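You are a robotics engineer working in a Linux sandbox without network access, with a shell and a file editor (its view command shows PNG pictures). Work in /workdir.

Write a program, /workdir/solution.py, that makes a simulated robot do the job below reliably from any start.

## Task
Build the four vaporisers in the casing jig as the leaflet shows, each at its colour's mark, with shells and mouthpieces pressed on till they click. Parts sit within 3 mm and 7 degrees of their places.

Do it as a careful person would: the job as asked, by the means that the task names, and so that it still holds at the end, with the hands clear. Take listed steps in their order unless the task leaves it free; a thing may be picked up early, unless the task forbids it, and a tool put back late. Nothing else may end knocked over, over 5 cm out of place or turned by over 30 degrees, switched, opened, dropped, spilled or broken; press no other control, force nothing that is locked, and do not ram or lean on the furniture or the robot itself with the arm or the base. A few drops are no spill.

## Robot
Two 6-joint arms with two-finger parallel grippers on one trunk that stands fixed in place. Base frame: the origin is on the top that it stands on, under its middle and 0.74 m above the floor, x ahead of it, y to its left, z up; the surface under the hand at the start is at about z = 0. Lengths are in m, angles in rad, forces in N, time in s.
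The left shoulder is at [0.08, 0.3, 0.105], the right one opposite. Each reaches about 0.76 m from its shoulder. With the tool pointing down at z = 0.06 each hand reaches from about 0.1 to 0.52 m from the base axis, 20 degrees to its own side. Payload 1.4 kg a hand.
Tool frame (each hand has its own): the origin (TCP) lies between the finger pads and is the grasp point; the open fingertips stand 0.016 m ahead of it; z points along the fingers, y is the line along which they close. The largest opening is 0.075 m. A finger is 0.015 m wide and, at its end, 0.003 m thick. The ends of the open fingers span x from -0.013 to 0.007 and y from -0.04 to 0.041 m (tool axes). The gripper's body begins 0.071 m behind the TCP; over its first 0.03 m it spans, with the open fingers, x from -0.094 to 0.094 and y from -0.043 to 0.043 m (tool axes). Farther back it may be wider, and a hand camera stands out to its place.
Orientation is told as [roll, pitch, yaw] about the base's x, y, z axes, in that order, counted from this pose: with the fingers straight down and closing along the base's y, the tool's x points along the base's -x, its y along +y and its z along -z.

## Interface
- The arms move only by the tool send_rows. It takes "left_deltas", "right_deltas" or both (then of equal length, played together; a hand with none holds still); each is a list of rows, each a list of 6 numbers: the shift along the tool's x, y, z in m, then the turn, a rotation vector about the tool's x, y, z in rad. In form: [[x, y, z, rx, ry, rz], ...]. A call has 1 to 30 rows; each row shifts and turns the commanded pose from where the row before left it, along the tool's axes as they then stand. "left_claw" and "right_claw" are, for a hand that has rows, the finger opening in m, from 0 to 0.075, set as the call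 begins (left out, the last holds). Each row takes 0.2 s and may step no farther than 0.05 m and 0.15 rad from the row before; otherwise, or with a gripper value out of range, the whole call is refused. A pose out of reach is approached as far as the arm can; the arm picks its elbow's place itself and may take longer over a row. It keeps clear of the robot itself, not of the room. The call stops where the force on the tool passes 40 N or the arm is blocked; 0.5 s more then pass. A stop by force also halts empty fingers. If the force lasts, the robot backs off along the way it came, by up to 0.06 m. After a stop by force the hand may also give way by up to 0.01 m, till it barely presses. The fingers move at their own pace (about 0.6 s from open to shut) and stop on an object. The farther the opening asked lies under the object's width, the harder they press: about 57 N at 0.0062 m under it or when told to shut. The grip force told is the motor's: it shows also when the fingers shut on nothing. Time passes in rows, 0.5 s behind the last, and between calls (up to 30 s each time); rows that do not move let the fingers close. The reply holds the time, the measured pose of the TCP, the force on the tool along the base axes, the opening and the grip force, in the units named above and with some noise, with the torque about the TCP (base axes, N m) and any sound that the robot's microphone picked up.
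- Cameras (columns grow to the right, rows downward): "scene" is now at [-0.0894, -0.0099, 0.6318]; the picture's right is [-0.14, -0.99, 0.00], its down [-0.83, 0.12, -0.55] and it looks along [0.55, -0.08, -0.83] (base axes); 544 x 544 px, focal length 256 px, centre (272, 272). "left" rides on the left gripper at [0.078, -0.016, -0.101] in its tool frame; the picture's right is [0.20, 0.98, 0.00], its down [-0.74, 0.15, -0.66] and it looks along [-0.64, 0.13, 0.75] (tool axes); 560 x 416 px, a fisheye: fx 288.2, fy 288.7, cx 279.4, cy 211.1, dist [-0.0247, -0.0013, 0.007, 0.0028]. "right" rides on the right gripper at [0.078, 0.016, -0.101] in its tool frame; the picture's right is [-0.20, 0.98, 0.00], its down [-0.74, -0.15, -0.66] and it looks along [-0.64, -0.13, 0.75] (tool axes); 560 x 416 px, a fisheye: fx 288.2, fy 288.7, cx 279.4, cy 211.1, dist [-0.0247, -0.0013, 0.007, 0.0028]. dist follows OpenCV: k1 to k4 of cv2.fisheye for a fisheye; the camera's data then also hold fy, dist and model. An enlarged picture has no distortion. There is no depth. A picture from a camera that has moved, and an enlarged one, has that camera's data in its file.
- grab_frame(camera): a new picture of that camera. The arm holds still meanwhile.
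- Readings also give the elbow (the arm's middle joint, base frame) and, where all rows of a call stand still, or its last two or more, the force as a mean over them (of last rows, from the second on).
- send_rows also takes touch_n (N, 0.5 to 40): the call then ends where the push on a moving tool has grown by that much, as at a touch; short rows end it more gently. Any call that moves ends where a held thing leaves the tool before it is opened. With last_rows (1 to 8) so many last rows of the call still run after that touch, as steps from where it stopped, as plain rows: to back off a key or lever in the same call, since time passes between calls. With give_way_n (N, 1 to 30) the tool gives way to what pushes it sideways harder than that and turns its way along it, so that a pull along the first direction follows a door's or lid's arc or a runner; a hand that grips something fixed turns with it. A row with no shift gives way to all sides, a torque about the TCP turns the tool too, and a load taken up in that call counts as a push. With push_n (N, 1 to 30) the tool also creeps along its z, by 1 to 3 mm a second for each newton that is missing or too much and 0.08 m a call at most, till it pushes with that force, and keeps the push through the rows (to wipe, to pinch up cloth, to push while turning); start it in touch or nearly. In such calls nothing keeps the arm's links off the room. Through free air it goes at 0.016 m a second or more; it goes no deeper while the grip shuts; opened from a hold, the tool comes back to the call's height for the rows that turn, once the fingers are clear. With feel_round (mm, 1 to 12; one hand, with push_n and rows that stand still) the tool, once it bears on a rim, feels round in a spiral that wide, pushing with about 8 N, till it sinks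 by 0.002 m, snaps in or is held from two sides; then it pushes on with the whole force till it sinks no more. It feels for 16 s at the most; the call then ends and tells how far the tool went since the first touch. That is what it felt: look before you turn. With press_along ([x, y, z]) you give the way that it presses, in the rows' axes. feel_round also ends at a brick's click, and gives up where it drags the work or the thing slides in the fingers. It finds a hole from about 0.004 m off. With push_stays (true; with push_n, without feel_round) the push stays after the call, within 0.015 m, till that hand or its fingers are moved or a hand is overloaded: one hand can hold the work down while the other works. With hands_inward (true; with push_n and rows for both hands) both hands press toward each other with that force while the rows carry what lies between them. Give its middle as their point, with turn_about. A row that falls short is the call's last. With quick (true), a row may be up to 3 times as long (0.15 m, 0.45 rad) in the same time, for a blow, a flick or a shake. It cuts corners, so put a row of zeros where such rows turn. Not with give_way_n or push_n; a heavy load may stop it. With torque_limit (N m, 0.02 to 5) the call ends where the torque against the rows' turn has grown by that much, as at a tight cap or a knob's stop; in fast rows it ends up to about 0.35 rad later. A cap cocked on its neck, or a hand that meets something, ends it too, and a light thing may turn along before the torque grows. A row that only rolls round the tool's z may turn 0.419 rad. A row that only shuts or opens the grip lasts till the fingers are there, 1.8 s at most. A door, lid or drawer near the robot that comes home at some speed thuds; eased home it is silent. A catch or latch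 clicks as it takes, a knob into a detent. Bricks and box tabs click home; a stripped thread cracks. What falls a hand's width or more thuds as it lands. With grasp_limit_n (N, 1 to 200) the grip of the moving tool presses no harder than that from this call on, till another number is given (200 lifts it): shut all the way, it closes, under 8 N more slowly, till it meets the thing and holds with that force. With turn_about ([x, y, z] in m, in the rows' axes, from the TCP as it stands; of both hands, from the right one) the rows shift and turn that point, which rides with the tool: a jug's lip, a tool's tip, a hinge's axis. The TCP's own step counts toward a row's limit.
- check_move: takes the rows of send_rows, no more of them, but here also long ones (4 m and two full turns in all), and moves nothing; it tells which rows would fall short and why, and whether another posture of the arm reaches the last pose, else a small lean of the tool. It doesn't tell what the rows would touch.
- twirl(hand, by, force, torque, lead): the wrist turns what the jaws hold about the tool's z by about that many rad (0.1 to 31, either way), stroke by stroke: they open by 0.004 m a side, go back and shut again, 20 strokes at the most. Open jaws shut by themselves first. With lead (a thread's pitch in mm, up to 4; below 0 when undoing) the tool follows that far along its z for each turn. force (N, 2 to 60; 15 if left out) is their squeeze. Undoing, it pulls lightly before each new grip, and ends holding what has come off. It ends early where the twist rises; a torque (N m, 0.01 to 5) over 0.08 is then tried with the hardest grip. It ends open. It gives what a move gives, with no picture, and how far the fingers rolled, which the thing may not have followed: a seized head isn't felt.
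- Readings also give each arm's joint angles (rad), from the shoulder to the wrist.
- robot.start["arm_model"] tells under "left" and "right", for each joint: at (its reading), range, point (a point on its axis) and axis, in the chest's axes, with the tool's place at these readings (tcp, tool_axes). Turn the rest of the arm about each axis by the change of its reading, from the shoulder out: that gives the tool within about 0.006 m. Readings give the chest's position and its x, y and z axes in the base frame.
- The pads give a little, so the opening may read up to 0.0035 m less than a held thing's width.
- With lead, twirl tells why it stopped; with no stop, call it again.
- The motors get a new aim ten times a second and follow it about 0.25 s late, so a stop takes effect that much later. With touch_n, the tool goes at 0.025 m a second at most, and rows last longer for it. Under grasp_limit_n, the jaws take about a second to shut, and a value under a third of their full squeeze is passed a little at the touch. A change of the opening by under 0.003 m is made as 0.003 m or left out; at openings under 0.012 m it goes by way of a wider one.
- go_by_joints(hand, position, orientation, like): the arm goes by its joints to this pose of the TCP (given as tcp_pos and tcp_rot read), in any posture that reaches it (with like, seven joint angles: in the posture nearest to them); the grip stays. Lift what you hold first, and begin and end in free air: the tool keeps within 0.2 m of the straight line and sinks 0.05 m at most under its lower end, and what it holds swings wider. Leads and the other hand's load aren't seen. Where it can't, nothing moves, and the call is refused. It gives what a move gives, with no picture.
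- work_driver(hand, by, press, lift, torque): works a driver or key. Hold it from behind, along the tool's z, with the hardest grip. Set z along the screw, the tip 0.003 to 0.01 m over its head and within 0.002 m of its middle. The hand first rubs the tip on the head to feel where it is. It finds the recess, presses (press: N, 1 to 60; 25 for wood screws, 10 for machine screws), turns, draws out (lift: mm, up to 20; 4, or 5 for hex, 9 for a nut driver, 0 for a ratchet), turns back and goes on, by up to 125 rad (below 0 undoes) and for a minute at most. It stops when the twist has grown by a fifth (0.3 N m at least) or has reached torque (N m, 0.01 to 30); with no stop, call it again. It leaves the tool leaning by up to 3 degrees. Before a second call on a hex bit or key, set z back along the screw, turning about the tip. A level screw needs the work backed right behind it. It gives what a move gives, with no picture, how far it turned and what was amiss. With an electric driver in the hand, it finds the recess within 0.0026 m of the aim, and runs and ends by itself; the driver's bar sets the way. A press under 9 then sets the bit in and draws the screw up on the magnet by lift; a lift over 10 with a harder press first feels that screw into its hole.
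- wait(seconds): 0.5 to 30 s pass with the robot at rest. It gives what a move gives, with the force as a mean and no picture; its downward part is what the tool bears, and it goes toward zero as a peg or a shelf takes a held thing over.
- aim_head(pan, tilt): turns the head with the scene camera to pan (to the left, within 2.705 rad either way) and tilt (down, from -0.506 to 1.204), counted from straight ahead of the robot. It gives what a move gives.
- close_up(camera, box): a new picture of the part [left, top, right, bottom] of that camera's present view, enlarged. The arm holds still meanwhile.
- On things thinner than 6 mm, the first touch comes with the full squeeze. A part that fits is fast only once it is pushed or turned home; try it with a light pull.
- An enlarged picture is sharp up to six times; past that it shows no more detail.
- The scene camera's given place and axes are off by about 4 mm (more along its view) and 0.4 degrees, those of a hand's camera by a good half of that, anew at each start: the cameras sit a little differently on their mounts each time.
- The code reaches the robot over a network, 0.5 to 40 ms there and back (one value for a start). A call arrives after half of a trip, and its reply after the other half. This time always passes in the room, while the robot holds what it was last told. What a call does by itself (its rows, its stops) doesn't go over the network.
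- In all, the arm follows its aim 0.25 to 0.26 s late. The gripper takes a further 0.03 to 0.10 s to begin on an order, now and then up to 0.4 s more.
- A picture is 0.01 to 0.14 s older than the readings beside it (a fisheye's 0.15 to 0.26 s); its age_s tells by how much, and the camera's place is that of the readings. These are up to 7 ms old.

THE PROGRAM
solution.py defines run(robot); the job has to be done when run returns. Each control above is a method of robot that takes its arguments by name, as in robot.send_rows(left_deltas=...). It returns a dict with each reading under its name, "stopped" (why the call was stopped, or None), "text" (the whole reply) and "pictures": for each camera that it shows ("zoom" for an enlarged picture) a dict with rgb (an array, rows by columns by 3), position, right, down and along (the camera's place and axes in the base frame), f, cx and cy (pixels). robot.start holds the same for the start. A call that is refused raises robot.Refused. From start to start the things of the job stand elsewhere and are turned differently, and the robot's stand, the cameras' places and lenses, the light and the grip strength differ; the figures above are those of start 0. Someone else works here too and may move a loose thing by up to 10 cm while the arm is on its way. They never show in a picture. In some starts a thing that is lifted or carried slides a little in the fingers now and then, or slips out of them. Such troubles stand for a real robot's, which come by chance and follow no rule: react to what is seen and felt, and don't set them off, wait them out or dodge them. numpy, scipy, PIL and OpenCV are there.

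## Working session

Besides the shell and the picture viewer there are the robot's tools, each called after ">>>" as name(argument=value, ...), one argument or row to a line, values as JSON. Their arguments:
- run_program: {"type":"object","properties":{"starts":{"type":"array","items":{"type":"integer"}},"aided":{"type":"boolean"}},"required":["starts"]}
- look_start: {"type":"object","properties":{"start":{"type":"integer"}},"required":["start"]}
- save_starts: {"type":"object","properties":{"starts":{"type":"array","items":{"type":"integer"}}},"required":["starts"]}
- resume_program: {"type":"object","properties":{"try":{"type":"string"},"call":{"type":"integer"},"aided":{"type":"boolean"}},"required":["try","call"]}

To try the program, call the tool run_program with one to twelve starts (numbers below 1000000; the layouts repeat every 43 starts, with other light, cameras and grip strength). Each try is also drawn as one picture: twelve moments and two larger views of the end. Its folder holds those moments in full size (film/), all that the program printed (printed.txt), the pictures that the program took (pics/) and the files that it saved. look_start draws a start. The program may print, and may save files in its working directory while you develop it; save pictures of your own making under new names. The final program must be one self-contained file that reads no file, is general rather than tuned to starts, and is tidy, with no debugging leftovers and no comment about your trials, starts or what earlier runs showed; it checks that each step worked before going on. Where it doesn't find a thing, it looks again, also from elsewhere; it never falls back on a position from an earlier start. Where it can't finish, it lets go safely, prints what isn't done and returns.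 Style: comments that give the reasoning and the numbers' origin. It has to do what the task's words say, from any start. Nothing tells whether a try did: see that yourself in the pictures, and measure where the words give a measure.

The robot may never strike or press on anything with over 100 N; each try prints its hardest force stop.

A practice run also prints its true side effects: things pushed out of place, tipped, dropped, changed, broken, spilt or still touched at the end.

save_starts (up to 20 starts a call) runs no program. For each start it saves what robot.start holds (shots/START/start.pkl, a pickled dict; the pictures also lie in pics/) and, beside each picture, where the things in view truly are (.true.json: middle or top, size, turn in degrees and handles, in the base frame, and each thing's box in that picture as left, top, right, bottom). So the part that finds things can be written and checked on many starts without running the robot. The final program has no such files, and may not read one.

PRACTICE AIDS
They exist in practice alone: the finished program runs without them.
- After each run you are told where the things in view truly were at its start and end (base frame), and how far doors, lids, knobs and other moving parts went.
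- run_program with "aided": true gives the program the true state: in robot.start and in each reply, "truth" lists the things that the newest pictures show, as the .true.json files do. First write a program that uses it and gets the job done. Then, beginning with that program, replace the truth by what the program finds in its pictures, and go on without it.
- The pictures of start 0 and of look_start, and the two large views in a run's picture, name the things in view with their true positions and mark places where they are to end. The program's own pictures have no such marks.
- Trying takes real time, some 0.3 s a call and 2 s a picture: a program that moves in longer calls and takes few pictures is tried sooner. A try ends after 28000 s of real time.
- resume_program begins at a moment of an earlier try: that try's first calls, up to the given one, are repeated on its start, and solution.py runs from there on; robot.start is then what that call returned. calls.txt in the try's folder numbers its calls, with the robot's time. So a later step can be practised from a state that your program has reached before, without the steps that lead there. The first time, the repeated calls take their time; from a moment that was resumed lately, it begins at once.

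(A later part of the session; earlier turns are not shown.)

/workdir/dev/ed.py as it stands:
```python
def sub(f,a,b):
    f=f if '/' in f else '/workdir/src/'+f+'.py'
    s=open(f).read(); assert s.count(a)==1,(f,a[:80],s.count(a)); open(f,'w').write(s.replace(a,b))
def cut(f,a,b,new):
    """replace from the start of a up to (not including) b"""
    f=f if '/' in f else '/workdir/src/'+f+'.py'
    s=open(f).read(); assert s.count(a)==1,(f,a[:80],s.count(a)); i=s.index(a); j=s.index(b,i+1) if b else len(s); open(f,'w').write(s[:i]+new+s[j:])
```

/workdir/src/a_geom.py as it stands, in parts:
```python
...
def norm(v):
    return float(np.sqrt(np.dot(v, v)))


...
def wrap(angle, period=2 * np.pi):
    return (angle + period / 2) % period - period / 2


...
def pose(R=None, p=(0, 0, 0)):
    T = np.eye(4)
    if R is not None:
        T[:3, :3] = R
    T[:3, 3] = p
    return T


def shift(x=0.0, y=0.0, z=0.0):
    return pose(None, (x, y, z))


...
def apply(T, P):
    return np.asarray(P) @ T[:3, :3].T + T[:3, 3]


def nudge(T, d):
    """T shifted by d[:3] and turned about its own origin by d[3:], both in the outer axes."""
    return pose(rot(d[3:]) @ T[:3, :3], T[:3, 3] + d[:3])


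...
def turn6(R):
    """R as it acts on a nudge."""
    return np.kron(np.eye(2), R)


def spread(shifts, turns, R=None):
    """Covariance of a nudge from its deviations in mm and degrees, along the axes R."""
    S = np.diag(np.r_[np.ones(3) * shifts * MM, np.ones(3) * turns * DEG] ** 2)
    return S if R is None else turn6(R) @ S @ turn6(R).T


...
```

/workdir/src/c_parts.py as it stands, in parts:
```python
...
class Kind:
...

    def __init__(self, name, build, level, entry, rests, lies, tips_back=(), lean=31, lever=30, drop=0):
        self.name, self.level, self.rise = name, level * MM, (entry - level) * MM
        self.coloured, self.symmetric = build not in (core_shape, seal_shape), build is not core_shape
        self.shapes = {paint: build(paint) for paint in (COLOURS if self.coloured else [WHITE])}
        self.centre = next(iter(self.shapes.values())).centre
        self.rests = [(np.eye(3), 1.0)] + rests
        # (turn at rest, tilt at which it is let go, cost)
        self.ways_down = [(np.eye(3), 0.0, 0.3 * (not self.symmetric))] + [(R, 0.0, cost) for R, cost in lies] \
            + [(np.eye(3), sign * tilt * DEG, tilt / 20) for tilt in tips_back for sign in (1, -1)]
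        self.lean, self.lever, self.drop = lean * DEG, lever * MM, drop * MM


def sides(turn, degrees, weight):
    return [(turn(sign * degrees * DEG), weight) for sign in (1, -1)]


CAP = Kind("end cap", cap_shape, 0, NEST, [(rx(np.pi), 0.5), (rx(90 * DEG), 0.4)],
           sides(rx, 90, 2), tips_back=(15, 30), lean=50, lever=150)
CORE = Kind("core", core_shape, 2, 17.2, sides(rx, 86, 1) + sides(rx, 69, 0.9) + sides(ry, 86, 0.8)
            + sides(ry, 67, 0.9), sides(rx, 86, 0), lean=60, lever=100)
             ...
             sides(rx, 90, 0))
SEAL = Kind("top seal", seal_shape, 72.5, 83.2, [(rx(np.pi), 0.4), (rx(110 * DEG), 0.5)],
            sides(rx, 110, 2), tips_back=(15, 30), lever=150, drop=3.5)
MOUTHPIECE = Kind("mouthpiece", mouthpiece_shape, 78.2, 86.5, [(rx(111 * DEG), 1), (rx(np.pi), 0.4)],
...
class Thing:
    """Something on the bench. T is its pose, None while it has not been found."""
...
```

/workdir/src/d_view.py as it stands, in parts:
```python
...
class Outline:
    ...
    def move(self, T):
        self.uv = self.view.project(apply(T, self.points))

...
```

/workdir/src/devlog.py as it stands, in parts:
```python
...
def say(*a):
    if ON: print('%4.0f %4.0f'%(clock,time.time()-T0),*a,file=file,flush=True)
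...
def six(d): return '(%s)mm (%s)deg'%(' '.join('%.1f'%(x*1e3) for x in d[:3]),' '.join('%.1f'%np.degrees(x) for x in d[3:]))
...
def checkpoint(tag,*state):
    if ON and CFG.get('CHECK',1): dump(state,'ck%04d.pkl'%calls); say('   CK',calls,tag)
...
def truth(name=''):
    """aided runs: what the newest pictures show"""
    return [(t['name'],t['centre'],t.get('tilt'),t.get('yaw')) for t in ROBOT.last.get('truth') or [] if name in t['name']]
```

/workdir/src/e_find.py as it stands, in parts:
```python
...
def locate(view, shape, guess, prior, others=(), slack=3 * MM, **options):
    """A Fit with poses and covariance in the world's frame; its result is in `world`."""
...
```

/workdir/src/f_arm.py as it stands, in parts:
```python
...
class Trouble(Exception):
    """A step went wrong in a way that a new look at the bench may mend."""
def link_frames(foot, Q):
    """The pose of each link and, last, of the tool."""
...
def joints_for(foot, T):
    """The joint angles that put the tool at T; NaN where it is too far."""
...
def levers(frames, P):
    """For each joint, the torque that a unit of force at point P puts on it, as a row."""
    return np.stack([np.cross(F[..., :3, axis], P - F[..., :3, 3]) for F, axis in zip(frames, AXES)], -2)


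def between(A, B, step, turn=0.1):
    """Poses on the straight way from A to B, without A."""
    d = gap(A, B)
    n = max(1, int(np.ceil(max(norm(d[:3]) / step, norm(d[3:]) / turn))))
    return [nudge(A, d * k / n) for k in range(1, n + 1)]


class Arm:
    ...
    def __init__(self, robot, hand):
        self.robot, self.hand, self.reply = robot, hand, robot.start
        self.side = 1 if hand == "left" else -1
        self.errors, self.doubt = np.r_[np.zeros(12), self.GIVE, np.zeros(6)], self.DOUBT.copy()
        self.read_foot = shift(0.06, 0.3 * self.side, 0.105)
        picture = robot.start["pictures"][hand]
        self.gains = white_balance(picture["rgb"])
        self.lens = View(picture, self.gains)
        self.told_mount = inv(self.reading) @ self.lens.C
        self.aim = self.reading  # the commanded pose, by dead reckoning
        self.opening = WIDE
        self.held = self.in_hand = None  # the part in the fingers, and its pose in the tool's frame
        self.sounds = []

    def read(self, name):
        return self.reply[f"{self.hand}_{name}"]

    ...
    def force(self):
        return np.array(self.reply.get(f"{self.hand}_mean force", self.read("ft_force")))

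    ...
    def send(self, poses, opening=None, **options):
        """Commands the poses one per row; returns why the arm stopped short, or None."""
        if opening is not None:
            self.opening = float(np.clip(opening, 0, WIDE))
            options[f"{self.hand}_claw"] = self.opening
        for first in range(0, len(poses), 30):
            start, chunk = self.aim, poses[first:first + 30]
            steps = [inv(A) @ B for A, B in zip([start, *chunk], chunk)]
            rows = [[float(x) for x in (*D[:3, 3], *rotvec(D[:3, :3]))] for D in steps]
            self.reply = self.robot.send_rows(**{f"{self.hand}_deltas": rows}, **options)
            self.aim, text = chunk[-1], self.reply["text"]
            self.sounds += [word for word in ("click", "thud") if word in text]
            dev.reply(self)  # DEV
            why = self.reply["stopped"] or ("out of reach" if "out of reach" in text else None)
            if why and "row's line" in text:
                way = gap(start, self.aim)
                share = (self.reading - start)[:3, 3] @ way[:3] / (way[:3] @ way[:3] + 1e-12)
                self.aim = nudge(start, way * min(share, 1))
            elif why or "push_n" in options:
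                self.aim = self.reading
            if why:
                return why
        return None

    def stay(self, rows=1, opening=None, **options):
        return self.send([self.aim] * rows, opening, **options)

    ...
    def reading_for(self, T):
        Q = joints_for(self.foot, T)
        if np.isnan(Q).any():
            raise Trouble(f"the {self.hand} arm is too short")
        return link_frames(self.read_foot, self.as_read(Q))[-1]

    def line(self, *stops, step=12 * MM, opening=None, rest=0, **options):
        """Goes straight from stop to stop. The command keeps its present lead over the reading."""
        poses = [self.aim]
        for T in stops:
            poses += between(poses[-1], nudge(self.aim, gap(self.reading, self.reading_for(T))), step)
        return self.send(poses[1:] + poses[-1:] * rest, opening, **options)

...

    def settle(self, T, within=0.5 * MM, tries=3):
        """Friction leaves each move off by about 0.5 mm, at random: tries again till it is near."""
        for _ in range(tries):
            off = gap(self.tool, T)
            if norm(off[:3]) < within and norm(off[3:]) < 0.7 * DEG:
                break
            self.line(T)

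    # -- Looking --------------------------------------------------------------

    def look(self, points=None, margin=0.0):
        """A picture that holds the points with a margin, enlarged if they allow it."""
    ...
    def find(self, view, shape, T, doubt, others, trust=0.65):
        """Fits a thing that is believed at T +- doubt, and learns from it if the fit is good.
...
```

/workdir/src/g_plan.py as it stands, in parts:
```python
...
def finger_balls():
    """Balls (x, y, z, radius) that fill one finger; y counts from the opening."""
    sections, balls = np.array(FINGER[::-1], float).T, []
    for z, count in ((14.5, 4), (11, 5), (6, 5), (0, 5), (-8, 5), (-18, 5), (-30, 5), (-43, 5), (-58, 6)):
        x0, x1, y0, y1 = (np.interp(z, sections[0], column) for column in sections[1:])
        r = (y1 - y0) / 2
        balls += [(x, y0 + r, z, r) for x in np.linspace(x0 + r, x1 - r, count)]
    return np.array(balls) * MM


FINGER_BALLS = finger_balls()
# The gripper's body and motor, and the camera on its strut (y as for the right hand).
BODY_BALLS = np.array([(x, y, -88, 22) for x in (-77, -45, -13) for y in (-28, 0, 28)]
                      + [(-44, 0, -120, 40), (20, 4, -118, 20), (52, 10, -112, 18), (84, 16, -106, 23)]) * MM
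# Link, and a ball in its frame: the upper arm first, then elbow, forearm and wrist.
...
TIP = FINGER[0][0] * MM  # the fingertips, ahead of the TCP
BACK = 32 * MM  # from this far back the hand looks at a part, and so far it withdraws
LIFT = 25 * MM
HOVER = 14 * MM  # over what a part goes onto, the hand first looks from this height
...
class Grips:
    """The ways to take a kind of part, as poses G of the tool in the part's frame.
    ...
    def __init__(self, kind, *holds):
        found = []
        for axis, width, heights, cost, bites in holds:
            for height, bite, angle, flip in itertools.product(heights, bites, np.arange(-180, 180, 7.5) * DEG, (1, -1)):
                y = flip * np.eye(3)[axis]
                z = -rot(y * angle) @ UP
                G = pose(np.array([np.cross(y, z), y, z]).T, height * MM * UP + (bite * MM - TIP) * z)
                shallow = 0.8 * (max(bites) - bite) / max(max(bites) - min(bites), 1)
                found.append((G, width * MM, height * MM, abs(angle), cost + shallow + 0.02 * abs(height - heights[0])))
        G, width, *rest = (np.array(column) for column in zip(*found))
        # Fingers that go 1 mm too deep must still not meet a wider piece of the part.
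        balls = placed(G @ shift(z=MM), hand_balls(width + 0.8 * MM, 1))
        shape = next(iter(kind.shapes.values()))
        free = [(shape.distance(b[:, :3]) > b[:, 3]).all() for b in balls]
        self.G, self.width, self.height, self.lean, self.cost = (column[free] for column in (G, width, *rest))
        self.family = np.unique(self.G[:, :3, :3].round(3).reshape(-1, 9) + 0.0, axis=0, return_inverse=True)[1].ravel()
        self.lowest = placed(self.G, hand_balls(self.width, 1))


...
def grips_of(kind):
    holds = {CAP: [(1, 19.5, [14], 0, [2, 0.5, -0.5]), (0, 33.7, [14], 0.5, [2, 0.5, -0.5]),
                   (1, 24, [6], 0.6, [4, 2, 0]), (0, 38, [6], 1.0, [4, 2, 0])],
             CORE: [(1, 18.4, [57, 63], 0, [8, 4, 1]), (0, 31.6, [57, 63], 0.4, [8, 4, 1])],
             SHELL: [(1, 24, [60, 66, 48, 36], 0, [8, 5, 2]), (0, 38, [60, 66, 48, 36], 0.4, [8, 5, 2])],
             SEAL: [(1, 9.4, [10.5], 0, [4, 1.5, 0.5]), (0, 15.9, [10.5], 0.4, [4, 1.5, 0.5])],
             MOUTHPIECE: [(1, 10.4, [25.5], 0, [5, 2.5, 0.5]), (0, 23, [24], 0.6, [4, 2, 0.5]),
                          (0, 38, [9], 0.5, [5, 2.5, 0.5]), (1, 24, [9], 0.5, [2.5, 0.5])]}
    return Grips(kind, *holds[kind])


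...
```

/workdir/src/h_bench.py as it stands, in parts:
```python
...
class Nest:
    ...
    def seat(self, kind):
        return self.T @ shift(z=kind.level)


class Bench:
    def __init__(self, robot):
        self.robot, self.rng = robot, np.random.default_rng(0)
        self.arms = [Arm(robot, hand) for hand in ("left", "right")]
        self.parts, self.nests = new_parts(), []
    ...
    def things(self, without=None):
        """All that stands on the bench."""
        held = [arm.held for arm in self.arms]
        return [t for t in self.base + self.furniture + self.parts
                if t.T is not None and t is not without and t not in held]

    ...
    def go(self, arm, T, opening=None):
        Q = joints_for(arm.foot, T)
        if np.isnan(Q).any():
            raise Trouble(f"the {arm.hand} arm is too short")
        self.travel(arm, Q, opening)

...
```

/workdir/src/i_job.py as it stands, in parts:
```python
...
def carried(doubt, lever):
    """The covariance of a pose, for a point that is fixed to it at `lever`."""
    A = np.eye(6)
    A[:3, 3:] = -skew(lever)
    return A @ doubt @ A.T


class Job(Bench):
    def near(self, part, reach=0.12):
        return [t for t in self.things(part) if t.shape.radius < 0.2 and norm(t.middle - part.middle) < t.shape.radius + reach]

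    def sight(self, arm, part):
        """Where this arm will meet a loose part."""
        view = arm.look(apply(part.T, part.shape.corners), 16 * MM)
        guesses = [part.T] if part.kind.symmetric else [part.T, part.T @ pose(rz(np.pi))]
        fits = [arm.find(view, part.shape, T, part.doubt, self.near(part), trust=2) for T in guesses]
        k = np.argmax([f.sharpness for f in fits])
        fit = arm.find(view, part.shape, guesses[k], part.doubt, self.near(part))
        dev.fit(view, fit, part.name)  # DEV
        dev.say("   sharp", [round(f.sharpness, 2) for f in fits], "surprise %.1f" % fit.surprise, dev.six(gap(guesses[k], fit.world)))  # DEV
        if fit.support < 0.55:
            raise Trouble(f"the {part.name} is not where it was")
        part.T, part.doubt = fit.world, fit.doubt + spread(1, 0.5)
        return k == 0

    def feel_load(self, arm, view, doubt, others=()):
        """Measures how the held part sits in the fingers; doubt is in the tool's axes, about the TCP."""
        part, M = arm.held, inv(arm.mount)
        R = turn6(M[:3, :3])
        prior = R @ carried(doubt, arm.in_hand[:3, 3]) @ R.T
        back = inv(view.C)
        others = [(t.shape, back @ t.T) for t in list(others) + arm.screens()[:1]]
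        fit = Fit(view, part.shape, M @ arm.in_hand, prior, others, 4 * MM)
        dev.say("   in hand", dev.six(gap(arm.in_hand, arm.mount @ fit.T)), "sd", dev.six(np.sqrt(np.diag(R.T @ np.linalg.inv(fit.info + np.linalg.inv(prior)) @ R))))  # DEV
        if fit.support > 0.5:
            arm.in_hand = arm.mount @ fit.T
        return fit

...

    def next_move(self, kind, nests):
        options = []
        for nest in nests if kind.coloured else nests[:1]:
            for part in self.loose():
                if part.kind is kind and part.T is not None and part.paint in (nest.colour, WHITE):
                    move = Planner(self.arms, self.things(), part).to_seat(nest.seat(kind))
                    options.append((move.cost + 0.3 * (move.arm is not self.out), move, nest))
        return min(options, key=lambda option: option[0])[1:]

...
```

```bash
cd /workdir
python3 - <<'E'
import sys; sys.path.insert(0,'dev')
from ed import *
sub('g_plan','''    return np.array(balls) * MM


FINGER_BALLS''','''    # The corners that meet the bench first when the hand leans.
    return np.array(balls + [(-8.4, 1.4, 15, 1), (6, 1.4, 15, 1), (6, 2, 8, 1.5), (-89, 12, -57, 7)]) * MM


FINGER_BALLS''')
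sub('g_plan','(84, 16, -106, 23)]','(81, 16, -107, 20)]')
sub('g_plan','np.arange(-180, 180, 7.5) * DEG','np.arange(-180, 180, 6) * DEG')
cut('g_plan','    holds = {CAP','    return Grips(kind','''    holds = {CAP: [(1, 24, [6], 0, [2.5, 0.5]), (0, 38, [6], 0.4, [2.5, 0.5]),
                   (1, 19.5, [14.5], 0.8, [1, 0]), (0, 33.7, [14.5], 1.2, [1, 0])],
             CORE: [(1, 18.4, [57, 63], 0, [8, 4, 1.5]), (0, 31.6, [57, 63], 0.4, [8, 4, 1.5])],
             SHELL: [(1, 24, [60, 48, 36], 0, [7, 3]), (0, 38, [60, 66, 48, 36], 0.4, [7, 3])],
             SEAL: [(1, 9.4, [10.5], 0, [4, 2, 0.5]), (0, 15.9, [10.5], 0.4, [4, 2, 0.5])],
             MOUTHPIECE: [(1, 10.4, [26], 0, [4, 2]), (0, 23, [24.5], 1.2, [4, 2]),
                          (0, 38, [9], 0.3, [6, 4, 2]), (1, 24, [9], 0.5, [2, 0.5])]}
''')
sub('c_parts','sides(rx, 90, 2), tips_back=(15, 30), lean=50, lever=150)','sides(rx, 90, 2), tips_back=(15, 30), lean=50, lever=150, drop=5)')
sub('c_parts','core_shape, 2, 17.2','core_shape, 3, 17.2')
sub('c_parts','seal_shape, 72.5, 83.2','seal_shape, 73.5, 83.2')
sub('c_parts','lever=150, drop=3.5)','lever=150, drop=4.5)')
cut('f_arm','    def line(self','    def settle(self','''    def line(self, *stops, start=None, step=12 * MM, opening=None, rest=0, **options):
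        """Goes straight from stop to stop. The command keeps its present lead over the tool, which
        counts as being at `start` if that is given: so it does not pull at what guides it."""
        poses, start = [self.aim], self.reading if start is None else self.reading_for(start)
        for T in stops:
            poses += between(poses[-1], nudge(self.aim, gap(start, self.reading_for(T))), step)
        return self.send(poses[1:] + poses[-1:] * rest, opening, **options)

    def bear(self, point, newtons):
        """Presses down harder on a point by so much, without pushing it sideways.

        Each joint is a spring, so its command has to lead by its torque over its stiffness.
        """
        Q = joints_for(self.read_foot, self.reading)
        torques = -newtons * levers(link_frames(self.foot, self.posture), point)[:, 2]
        lead = gap(self.reading, link_frames(self.read_foot, Q + torques / self.STIFFNESS)[-1])
        poses = between(self.aim, nudge(self.aim, lead), 2 * MM)
        return self.send(poses + poses[-1:])

    def ease(self):
        """Takes the push off: the command goes back to the lead that it had in free air."""
        return self.send(between(self.aim, nudge(self.reading, self.free_lead), 4 * MM))

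    def sink(self, T, depths, limit=3.5):
        """From pose T, goes down to each depth in turn till it meets something; True if it has.

        The arm gives by about 4 N for each mm, so short steps keep the touch gentle. The robot's
        own stop at a touch is fooled by the joints' friction, and shifts the hand sideways.
        """
        for above, depth in zip([0, *depths], depths):
            guard = dict(touch_n=12) if depth - above > 4 * MM else {}
            why = self.line(shift(z=-depth) @ T, start=shift(z=-above) @ T, step=5 * MM if guard else 1.3 * MM, **guard)
            dev.say("      sink %.1f" % (depth / MM), dev.six(gap(T, self.tool)), self.force)  # DEV
            if why or self.force[2] > limit:
                return True
        return False

''')
sub('f_arm','''        for _ in range(tries):
            off = gap(self.tool, T)
            if norm(off[:3]) < within and norm(off[3:]) < 0.7 * DEG:
                break
            self.line(T)
''','''        for _ in range(tries):
            off = gap(self.tool, T) * [1, 1, 0.6, 1, 1, 1]
            if norm(off[:3]) < within and norm(off[3:]) < 0.7 * DEG:
                break
            self.line(T)
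        self.free_lead = gap(self.reading, self.aim)
''')
sub('f_arm','''        self.opening = WIDE
''','''        self.free_lead = np.zeros(6)
        self.opening = WIDE
''')
sub('f_arm','("click", "thud")','("snap", "click", "thud")')
s=open('src/i_job.py').read()
a=s.index('    def feel_load'); b=s.index('    def next_move')
s=s[:a]+'''    def feel_load(self, arm, view, others=(), loose=1.0):
        """Measures how the held part sits in the fingers. It can slide and swing between them."""
        part, M, back = arm.held, inv(arm.mount), inv(view.C)
        others = [(t.shape, back @ t.T) for t in others] + [(arm.screens()[0].shape, M)]

        def fit_from(in_hand, shifts, turns, slack):
            R = turn6(M[:3, :3])
            prior = R @ carried(spread(shifts, turns), in_hand[:3, 3] - TIP / 2 * UP) @ R.T
            return Fit(view, part.shape, M @ in_hand, prior, others, slack)

        fit = fit_from(arm.in_hand, np.array([1, 0.4, 1]) * loose, np.array([0.7, 2, 0.7]) * loose, 4 * MM)
        if fit.support < 0.72:
            swung = [shift(z=TIP / 2) @ pose(ry(a * DEG)) @ shift(z=-TIP / 2) @ arm.in_hand for a in (0, -15, 15, -35, 35)]
            fit = max([fit] + [fit_from(T, [5, 0.6, 5], [2, 10, 2], 12 * MM) for T in swung], key=lambda f: f.sharpness)
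        dev.say("   in hand", dev.six(gap(arm.in_hand, arm.mount @ fit.T)))  # DEV
        if fit.support > 0.5:
            arm.in_hand = arm.mount @ fit.T
        return fit

    def check_load(self, arm):
        view = arm.look(apply(arm.tool @ arm.in_hand, arm.held.shape.corners), 14 * MM)
        fit = self.feel_load(arm, view, self.near(apply(arm.tool, [0, 0, 0])), 1.5)
        dev.fit(view, fit, "held")  # DEV
        return fit.support > 0.5

    def take(self, move):
        arm, part = move.arm, move.part
        self.go(arm, part.T @ move.G @ shift(z=-BACK), move.opening)
        for _ in range(3):
            if not self.sight(arm, part):
                return False
            tool = part.T @ move.G
            off = gap(arm.tool, tool @ shift(z=-BACK))
            if norm(off[:3]) < 6 * MM and norm(off[3:]) < 8 * DEG:
                break
            arm.line(tool @ shift(z=-BACK), rest=1)
        arm.line(tool @ shift(z=-0.8 * BACK), tool @ shift(z=-2 * MM), step=8 * MM)
        arm.settle(tool, 0.7 * MM)
        in_hand = inv(arm.tool) @ part.T
        dev.say("   closing", dev.six(gap(inv(move.G), in_hand)), arm.force)  # DEV
        arm.stay(opening=0.0, grasp_limit_n=part.kind.squeeze)
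        dev.say("   width", arm.read("gripper_width") / MM, move.width / MM, arm.read("grasp_force"), arm.force)  # DEV
        # The jaws have centred the part and squared it up between them.
        off = gap(inv(move.G) @ shift(z=move.height), in_hand @ shift(z=move.height)) * [1, 0, 1, 0, 1, 0]
        arm.held, arm.in_hand = part, nudge(inv(move.G) @ shift(z=move.height), off) @ shift(z=-move.height)
        arm.line(shift(z=LIFT) @ arm.tool, step=8 * MM, rest=1)
        self.check_load(arm)
        return True

    def let_go(self, move):
        arm = move.arm
        arm.stay(opening=move.release)
        move.part.T = arm.tool @ arm.in_hand
        arm.held = None
        arm.line(arm.tool @ shift(z=-BACK), step=8 * MM, rest=1)

    def set_down(self, move):
        arm, part = move.arm, move.part
        self.go(arm, shift(z=LIFT) @ move.target @ inv(arm.in_hand))
        self.check_load(arm)
        dev.checkpoint("over place " + part.name, self, move)  # DEV
        over = shift(z=3 * MM) @ move.target @ inv(arm.in_hand)
        arm.line(over, step=8 * MM)
        arm.settle(over, 1.5 * MM)
        arm.sink(arm.tool, np.array([2, 3.5, 5, 7]) * MM, 2.5)
        arm.ease()
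        self.let_go(move)
        part.T, part.doubt = move.rest, spread([2.5, 2.5, 0.7], [1, 1, 4])
        view = arm.look(apply(part.T, part.shape.corners), 30 * MM)
        fit = arm.find(view, part.shape, part.T, part.doubt, self.near(part.middle, part))
        dev.fit(view, fit, "rests")  # DEV
        dev.say("   rests", dev.six(gap(part.T, fit.world)), dev.truth(part.name))  # DEV

    def view_nest(self, arm, nest, points):
        """A picture with the jig in it, which tells where the camera truly is. Returns it with the
        move from true poses to the poses that this arm has to go to for them."""
        view = arm.look(np.vstack([points, nest.T[:3, 3]]), 42 * MM)
        fit = arm.find(view, JIG, self.jig.T, np.zeros((6, 6)), self.things(self.jig))
        view.jig_fit = fit  # DEV
        dev.say("   jig", dev.six(gap(self.jig.T, fit.world)), "sd", dev.six(np.sqrt(np.diag(fit.doubt))))  # DEV
        local = fit.world @ inv(self.jig.T)
        view.C = inv(local) @ view.C
        return view, local

    def measure(self, arm, view, local, part, T, doubt):
        """Fits a part that stands in the jig; doubt is in its own axes."""
        screens = [Thing(t.name, t.shape, inv(local) @ t.T) for t in arm.screens()]
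        R = turn6(T[:3, :3])
        return locate(view, part.shape, T, R @ doubt @ R.T + spread(0.25, 0.15), self.near(T[:3, 3], part) + screens, 4 * MM)

    def aim(self, move, nest):
        """Looks at the held part and at what it goes onto. Returns where this arm has to
        bring the part for it to go in, and where it will then sit."""
        arm, kind = move.arm, move.part.kind
        view, local = self.view_nest(arm, nest, apply(arm.tool @ arm.in_hand, move.part.shape.corners))
        held = self.feel_load(arm, view, self.near(nest.T[:3, 3]))
        fits = [view.jig_fit, held]  # DEV
        turned = inv(nest.seat(kind)) @ move.target  # it may go in either way round
        mouth = seat = nest.T
        if nest.parts:
            base = nest.parts[min(len(nest.parts), 3) - 1]
            fit = self.measure(arm, view, local, base, base.T, base.doubt)
            fits.append(fit)  # DEV
            dev.say("   base", dev.six(gap(base.T, fit.world)))  # DEV
            T = fit.world if fit.support > 0.55 else base.T
            mouth = seat = nest.upright(T @ shift(z=kind.level + kind.rise - base.kind.level))
            if kind is SHELL:  # the core may lean, but the shell ends on the cap
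                seat = nest.upright(nest.parts[0].T)
        dev.fit(view, fits, "aim")  # DEV
        return local @ mouth @ shift(z=kind.level + kind.rise) @ turned, local @ seat @ shift(z=kind.level) @ turned

    def enter(self, move, nest):
        """Brings the held part down to its seat; returns the seat."""
        arm, kind = move.arm, move.part.kind
        mouth, seat = self.aim(move, nest)
        for attempt in range(8):
            arm.line(shift(z=4 * MM) @ mouth @ inv(arm.in_hand), step=6 * MM, rest=1)
            mouth, seat = self.aim(move, nest)
            over = shift(z=2 * MM) @ mouth @ dev.offset(kind) @ inv(arm.in_hand)
            arm.line(over)
            arm.settle(over)
            dev.say("   settled", dev.six(gap(mouth, arm.tool @ arm.in_hand)), arm.force)  # DEV
            met = arm.sink(over, np.arange(3, min(2 + kind.rise / MM - kind.drop / MM + 1, 8), 1.5) * MM)
            height = gap(seat, arm.tool @ arm.in_hand)[2]
            dev.say("   entry", met, "%.1f" % ((height - kind.rise) / MM), dev.own(mouth, arm.tool @ arm.in_hand), arm.force)  # DEV
            if dev.probing(kind, met):  # DEV
                arm.ease()  # DEV
                arm.line(shift(z=kind.rise + 4 * MM - height) @ arm.tool, step=3 * MM)  # DEV
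                continue  # DEV
            if not met or height < kind.rise - 3 * MM:
                return seat
            arm.ease()
        raise Trouble(f"the {move.part.name} does not go in")

    def build_in(self, move, nest):
        arm, part, kind = move.arm, move.part, move.part.kind
        self.go(arm, shift(z=kind.rise + HOVER) @ move.target @ inv(arm.in_hand))
        dev.checkpoint("hover " + part.name, self, move, nest)  # DEV
        self.finish(move, nest)

    def finish(self, move, nest):
        arm, part, kind = move.arm, move.part, move.part.kind
        seat = self.enter(move, nest)
        height = gap(seat, arm.tool @ arm.in_hand)[2]
        if kind is SHELL:
            here = shift(z=height) @ seat @ inv(arm.in_hand)
            arm.line(shift(z=10 * MM - height) @ here, step=5 * MM, touch_n=12)
            height = gap(seat, arm.tool @ arm.in_hand)[2]
        end = kind.drop - 2.5 * MM
        met = arm.sink(arm.tool, np.arange(2 * MM, height - end + 1.9 * MM, 2 * MM))
        dev.say("   lowered", met, dev.own(seat, arm.tool @ arm.in_hand), arm.force)  # DEV
        arm.sounds = []
        for _ in range(10 if kind in (SHELL, MOUTHPIECE) else 0):
            why = arm.bear(seat[:3, 3], 4)
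            dev.say("   press", dev.own(seat, arm.tool @ arm.in_hand), arm.force.round(1), arm.sounds)  # DEV
            if why or "snap" in arm.sounds or arm.force[2] > 30:
                break
        arm.ease()
        dev.say("   eased", dev.own(seat, arm.tool @ arm.in_hand), arm.force.round())  # DEV
        self.let_go(move)
        view, local = self.view_nest(arm, nest, apply(move.target, part.shape.corners))
        T = move.target if kind is CAP else nest.upright(nest.parts[0].T) @ inv(nest.T) @ move.target
        fit = self.measure(arm, view, local, part, T, spread([1.2, 1.2, 1], [2, 2, 2.5] if kind is CORE else [0.7, 0.7, 2.5]))
        dev.fit(view, [view.jig_fit, fit], "built")  # DEV
        dev.say("   built", dev.own(move.target, fit.world), dev.truth(part.name))  # DEV
        part.T, part.doubt = fit.world, spread([0.4, 0.4, 0.2], [0.8, 0.8, 0.8] if kind is CORE else [0.3, 0.3, 0.8])
        nest.parts.append(part)
        dev.checkpoint("built " + part.name, self)  # DEV

'''+s[b:]
s=s.replace('''    def near(self, part, reach=0.12):
        return [t for t in self.things(part) if t.shape.radius < 0.2 and norm(t.middle - part.middle) < t.shape.radius + reach]
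''','''    def near(self, point, without=None):
        return [t for t in self.things(without) if t.shape.radius < 0.2 and norm(t.middle - point) < t.shape.radius + 0.12]
''').replace('self.near(part)','self.near(part.middle, part)')
open('src/i_job.py','w').write(s)
sub('h_bench','''        return self.T @ shift(z=kind.level)
''','''        return self.T @ shift(z=kind.level)

    def upright(self, T):
        """The nest's own pose, shifted and turned on the plate to lie under pose T."""
        M = inv(self.T) @ T
        return self.T @ pose(rz(wrap(np.arctan2(M[1, 0], M[0, 0]), np.pi)), (*M[:2, 3], 0))
''')
sub('c_parts','lever=30, drop=0):','lever=30, drop=0,\n                 squeeze=200):')
sub('c_parts','self.lean, self.lever, self.drop = lean * DEG, lever * MM, drop * MM','self.lean, self.lever, self.drop, self.squeeze = lean * DEG, lever * MM, drop * MM, squeeze')
sub('c_parts','lever=150, drop=4.5)','lever=150, drop=4.5, squeeze=10)')
open('src/devlog.py','a').write('''def own(A,B):
    """B seen from A, in A's axes"""
    from a_geom import gap,turn6
    return six(turn6(A[:3,:3].T)@gap(A,B))
_probe={}
def offset(kind):
    from a_geom import shift
    todo=_probe.setdefault(kind.name,list(CFG.get('PROBE',{}).get(kind.name,[])))
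    return shift(todo[0][0]*1e-3,todo[0][1]*1e-3) if todo else shift()
def probing(kind,met):
    todo=_probe.get(kind.name)
    if todo: say('   PROBE',kind.name,todo.pop(0),'MET' if met else 'in'); return True
''')
sub('devlog',"for t in ROBOT.last.get('truth') or [] if name in t['name']]","for t in ROBOT.last.get('truth') or [] if name in t['name']][:2]")
sub('i_job','for attempt in range(8):','for attempt in range(20):')
E
cat > dev/cfg.py <<'E'
LIMIT=1100; NESTS={2:[2],10:[3],11:[0],0:[1]}
P=lambda a,b:[(0,0),(a,0),(-a,0),(0,b),(0,-b)]
PROBE={'core':P(1.2,0.8),'shell':P(2,1.5),'top seal':P(1,1),'mouthpiece':P(1.5,1.5)}
E
export OMP_NUM_THREADS=1 OPENBLAS_NUM_THREADS=1; python3 dev/plantest.py 2 0 > /tmp/a.txt 2>&1 & python3 dev/plantest.py 10 11 > /tmp/b.txt 2>&1; wait; cat /tmp/a.txt /tmp/b.txt | cut -c1-230
```

```text
end cap 548 0.14; core 1440 0.25; shell 1680 0.24; top seal 288 0.1; mouthpiece 718 0.2; 
start 2 [0.31 0.04]
   end c l0.8 w20 a6 | l0.8 w20 a12 | l0.8 w20 a6 | r0.8 w20 a12
   core none | r0.1 w18 a12 | l0.0 w18 a12 | l0.0 w18 a12
   shell l0.6 w38 a12 | r5.9 w38 a132>t90>l2.5 w38 a48>t0>l0.4 w24 a12 | l2.6 w38 a48>t0>l0.7 w24 a12 |  FAIL[0.35 0.36] t90
   top s l1.6 w9 a0 | r1.8 w9 a18 | l1.5 w9 a12 | r3.4 w16 a18>t0>r1.5 w9 a12
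   mouth r6.3 w38 a126>t111>r3.5 w38 a72>t24>l0.2 w10 a12 | r3.8 w38 a60>t24>l0.2 w10 a12 | l3.7 w38 a60>t24>l0.3 w10 a12 | r3.9 w38 a60>t24>r0.2 w10 a12
   time 71
start 0 [ 0.25 -0.06]
   end c l1.2 w34 a6 | l0.8 w20 a6 | r0.8 w20 a12 | none
   core l2.3 w18 a66>t0>l0.0 w18 a12 | r0.0 w18 a12 | r0.0 w18 a12 | r0.6 w32 a12
   shell l3.9 w38 a48>t0>l0.3 w24 a12 | l0.6 w24 a12 | r2.5 w38 a66>t0>r0.3 w24 a12 | l5.2 w38 a90>t90>l2.6 w38 a48>t0>r0.4 w24 a12
   top s l1.4 w9 a6 | r1.5 w9 a6 | r1.8 w16 a6 | r1.9 w16 a0
   mouth r5.9 w38 a102>t111>r3.5 w38 a60>t24>l0.1 w10 a12 | r3.7 w38 a60>t24>r0.1 w10 a12 | r5.9 w38 a102>t111>r3.5 w38 a60>t24>r0.1 w10 a12 | r4.0 w38 a60>t24>r0.2 w10 a12
   time 78
end cap 548 0.13; core 1440 0.24; shell 1680 0.28; top seal 288 0.1; mouthpiece 718 0.19; 
start 10 [0.3  0.04]
   end c l0.9 w20 a18 | r0.9 w20 a12 | l1.2 w34 a6 | l0.8 w20 a6
   core l0.0 w18 a12 | l0.4 w32 a12 | l0.0 w18 a12 | l4.9 w32 a72>t86>l2.4 w32 a48
   shell l3.7 w38 a60>t0>l0.4 w24 a12 | l2.4 w38 a48>t0>l0.4 w24 a12 | l2.7 w38 a48>t0>l0.7 w24 a12 | l2.4 w38 a48>t0>r0.5 w24 a12
   top s l1.4 w9 a6 | l1.5 w9 a6 | r1.6 w9 a12 | r1.5 w9 a6
   mouth r6.3 w38 a108>t111>r3.5 w38 a72>t24>l0.2 w10 a12 | r6.3 w38 a126>t111>r3.5 w38 a72>t24>l0.2 w10 a12 | l8.3 w38 a120>t111>l3.7 w38 a72>t24>l0.3 w10 a12 | r0.2 w10 a12
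   time 81
start 11 [ 0.25 -0.01]
   end c l0.8 w20 a12 | r0.8 w20 a18 | l1.2 w34 a12 | r0.8 w20 a12
   core r0.0 w18 a12 | r0.5 w32 a12 | r0.0 w18 a12 | l0.1 w18 a12
   shell l2.3 w38 a60>t0>l0.3 w24 a12 | r2.6 w38 a60>t0>l0.3 w24 a12 | r2.7 w38 a48>t0>r0.3 w24 a12 | l5.7 w38 a96>t90>l2.4 w38 a72>t0>r0.3 w24 a12
   top s l1.4 w9 a6 | r1.5 w9 a12 | r1.4 w9 a6 | r1.3 w9 a6
   mouth r6.3 w38 a132>t111>r3.5 w38 a72>t24>l0.1 w10 a12 | r6.3 w38 a114>t111>r3.5 w38 a72>t24>r0.2 w10 a12 | r6.3 w38 a114>t111>r3.5 w38 a72>t24>r0.1 w10 a12 | r3.7 w38 a60>t24>r0.1 w10 a12
   time 91
```

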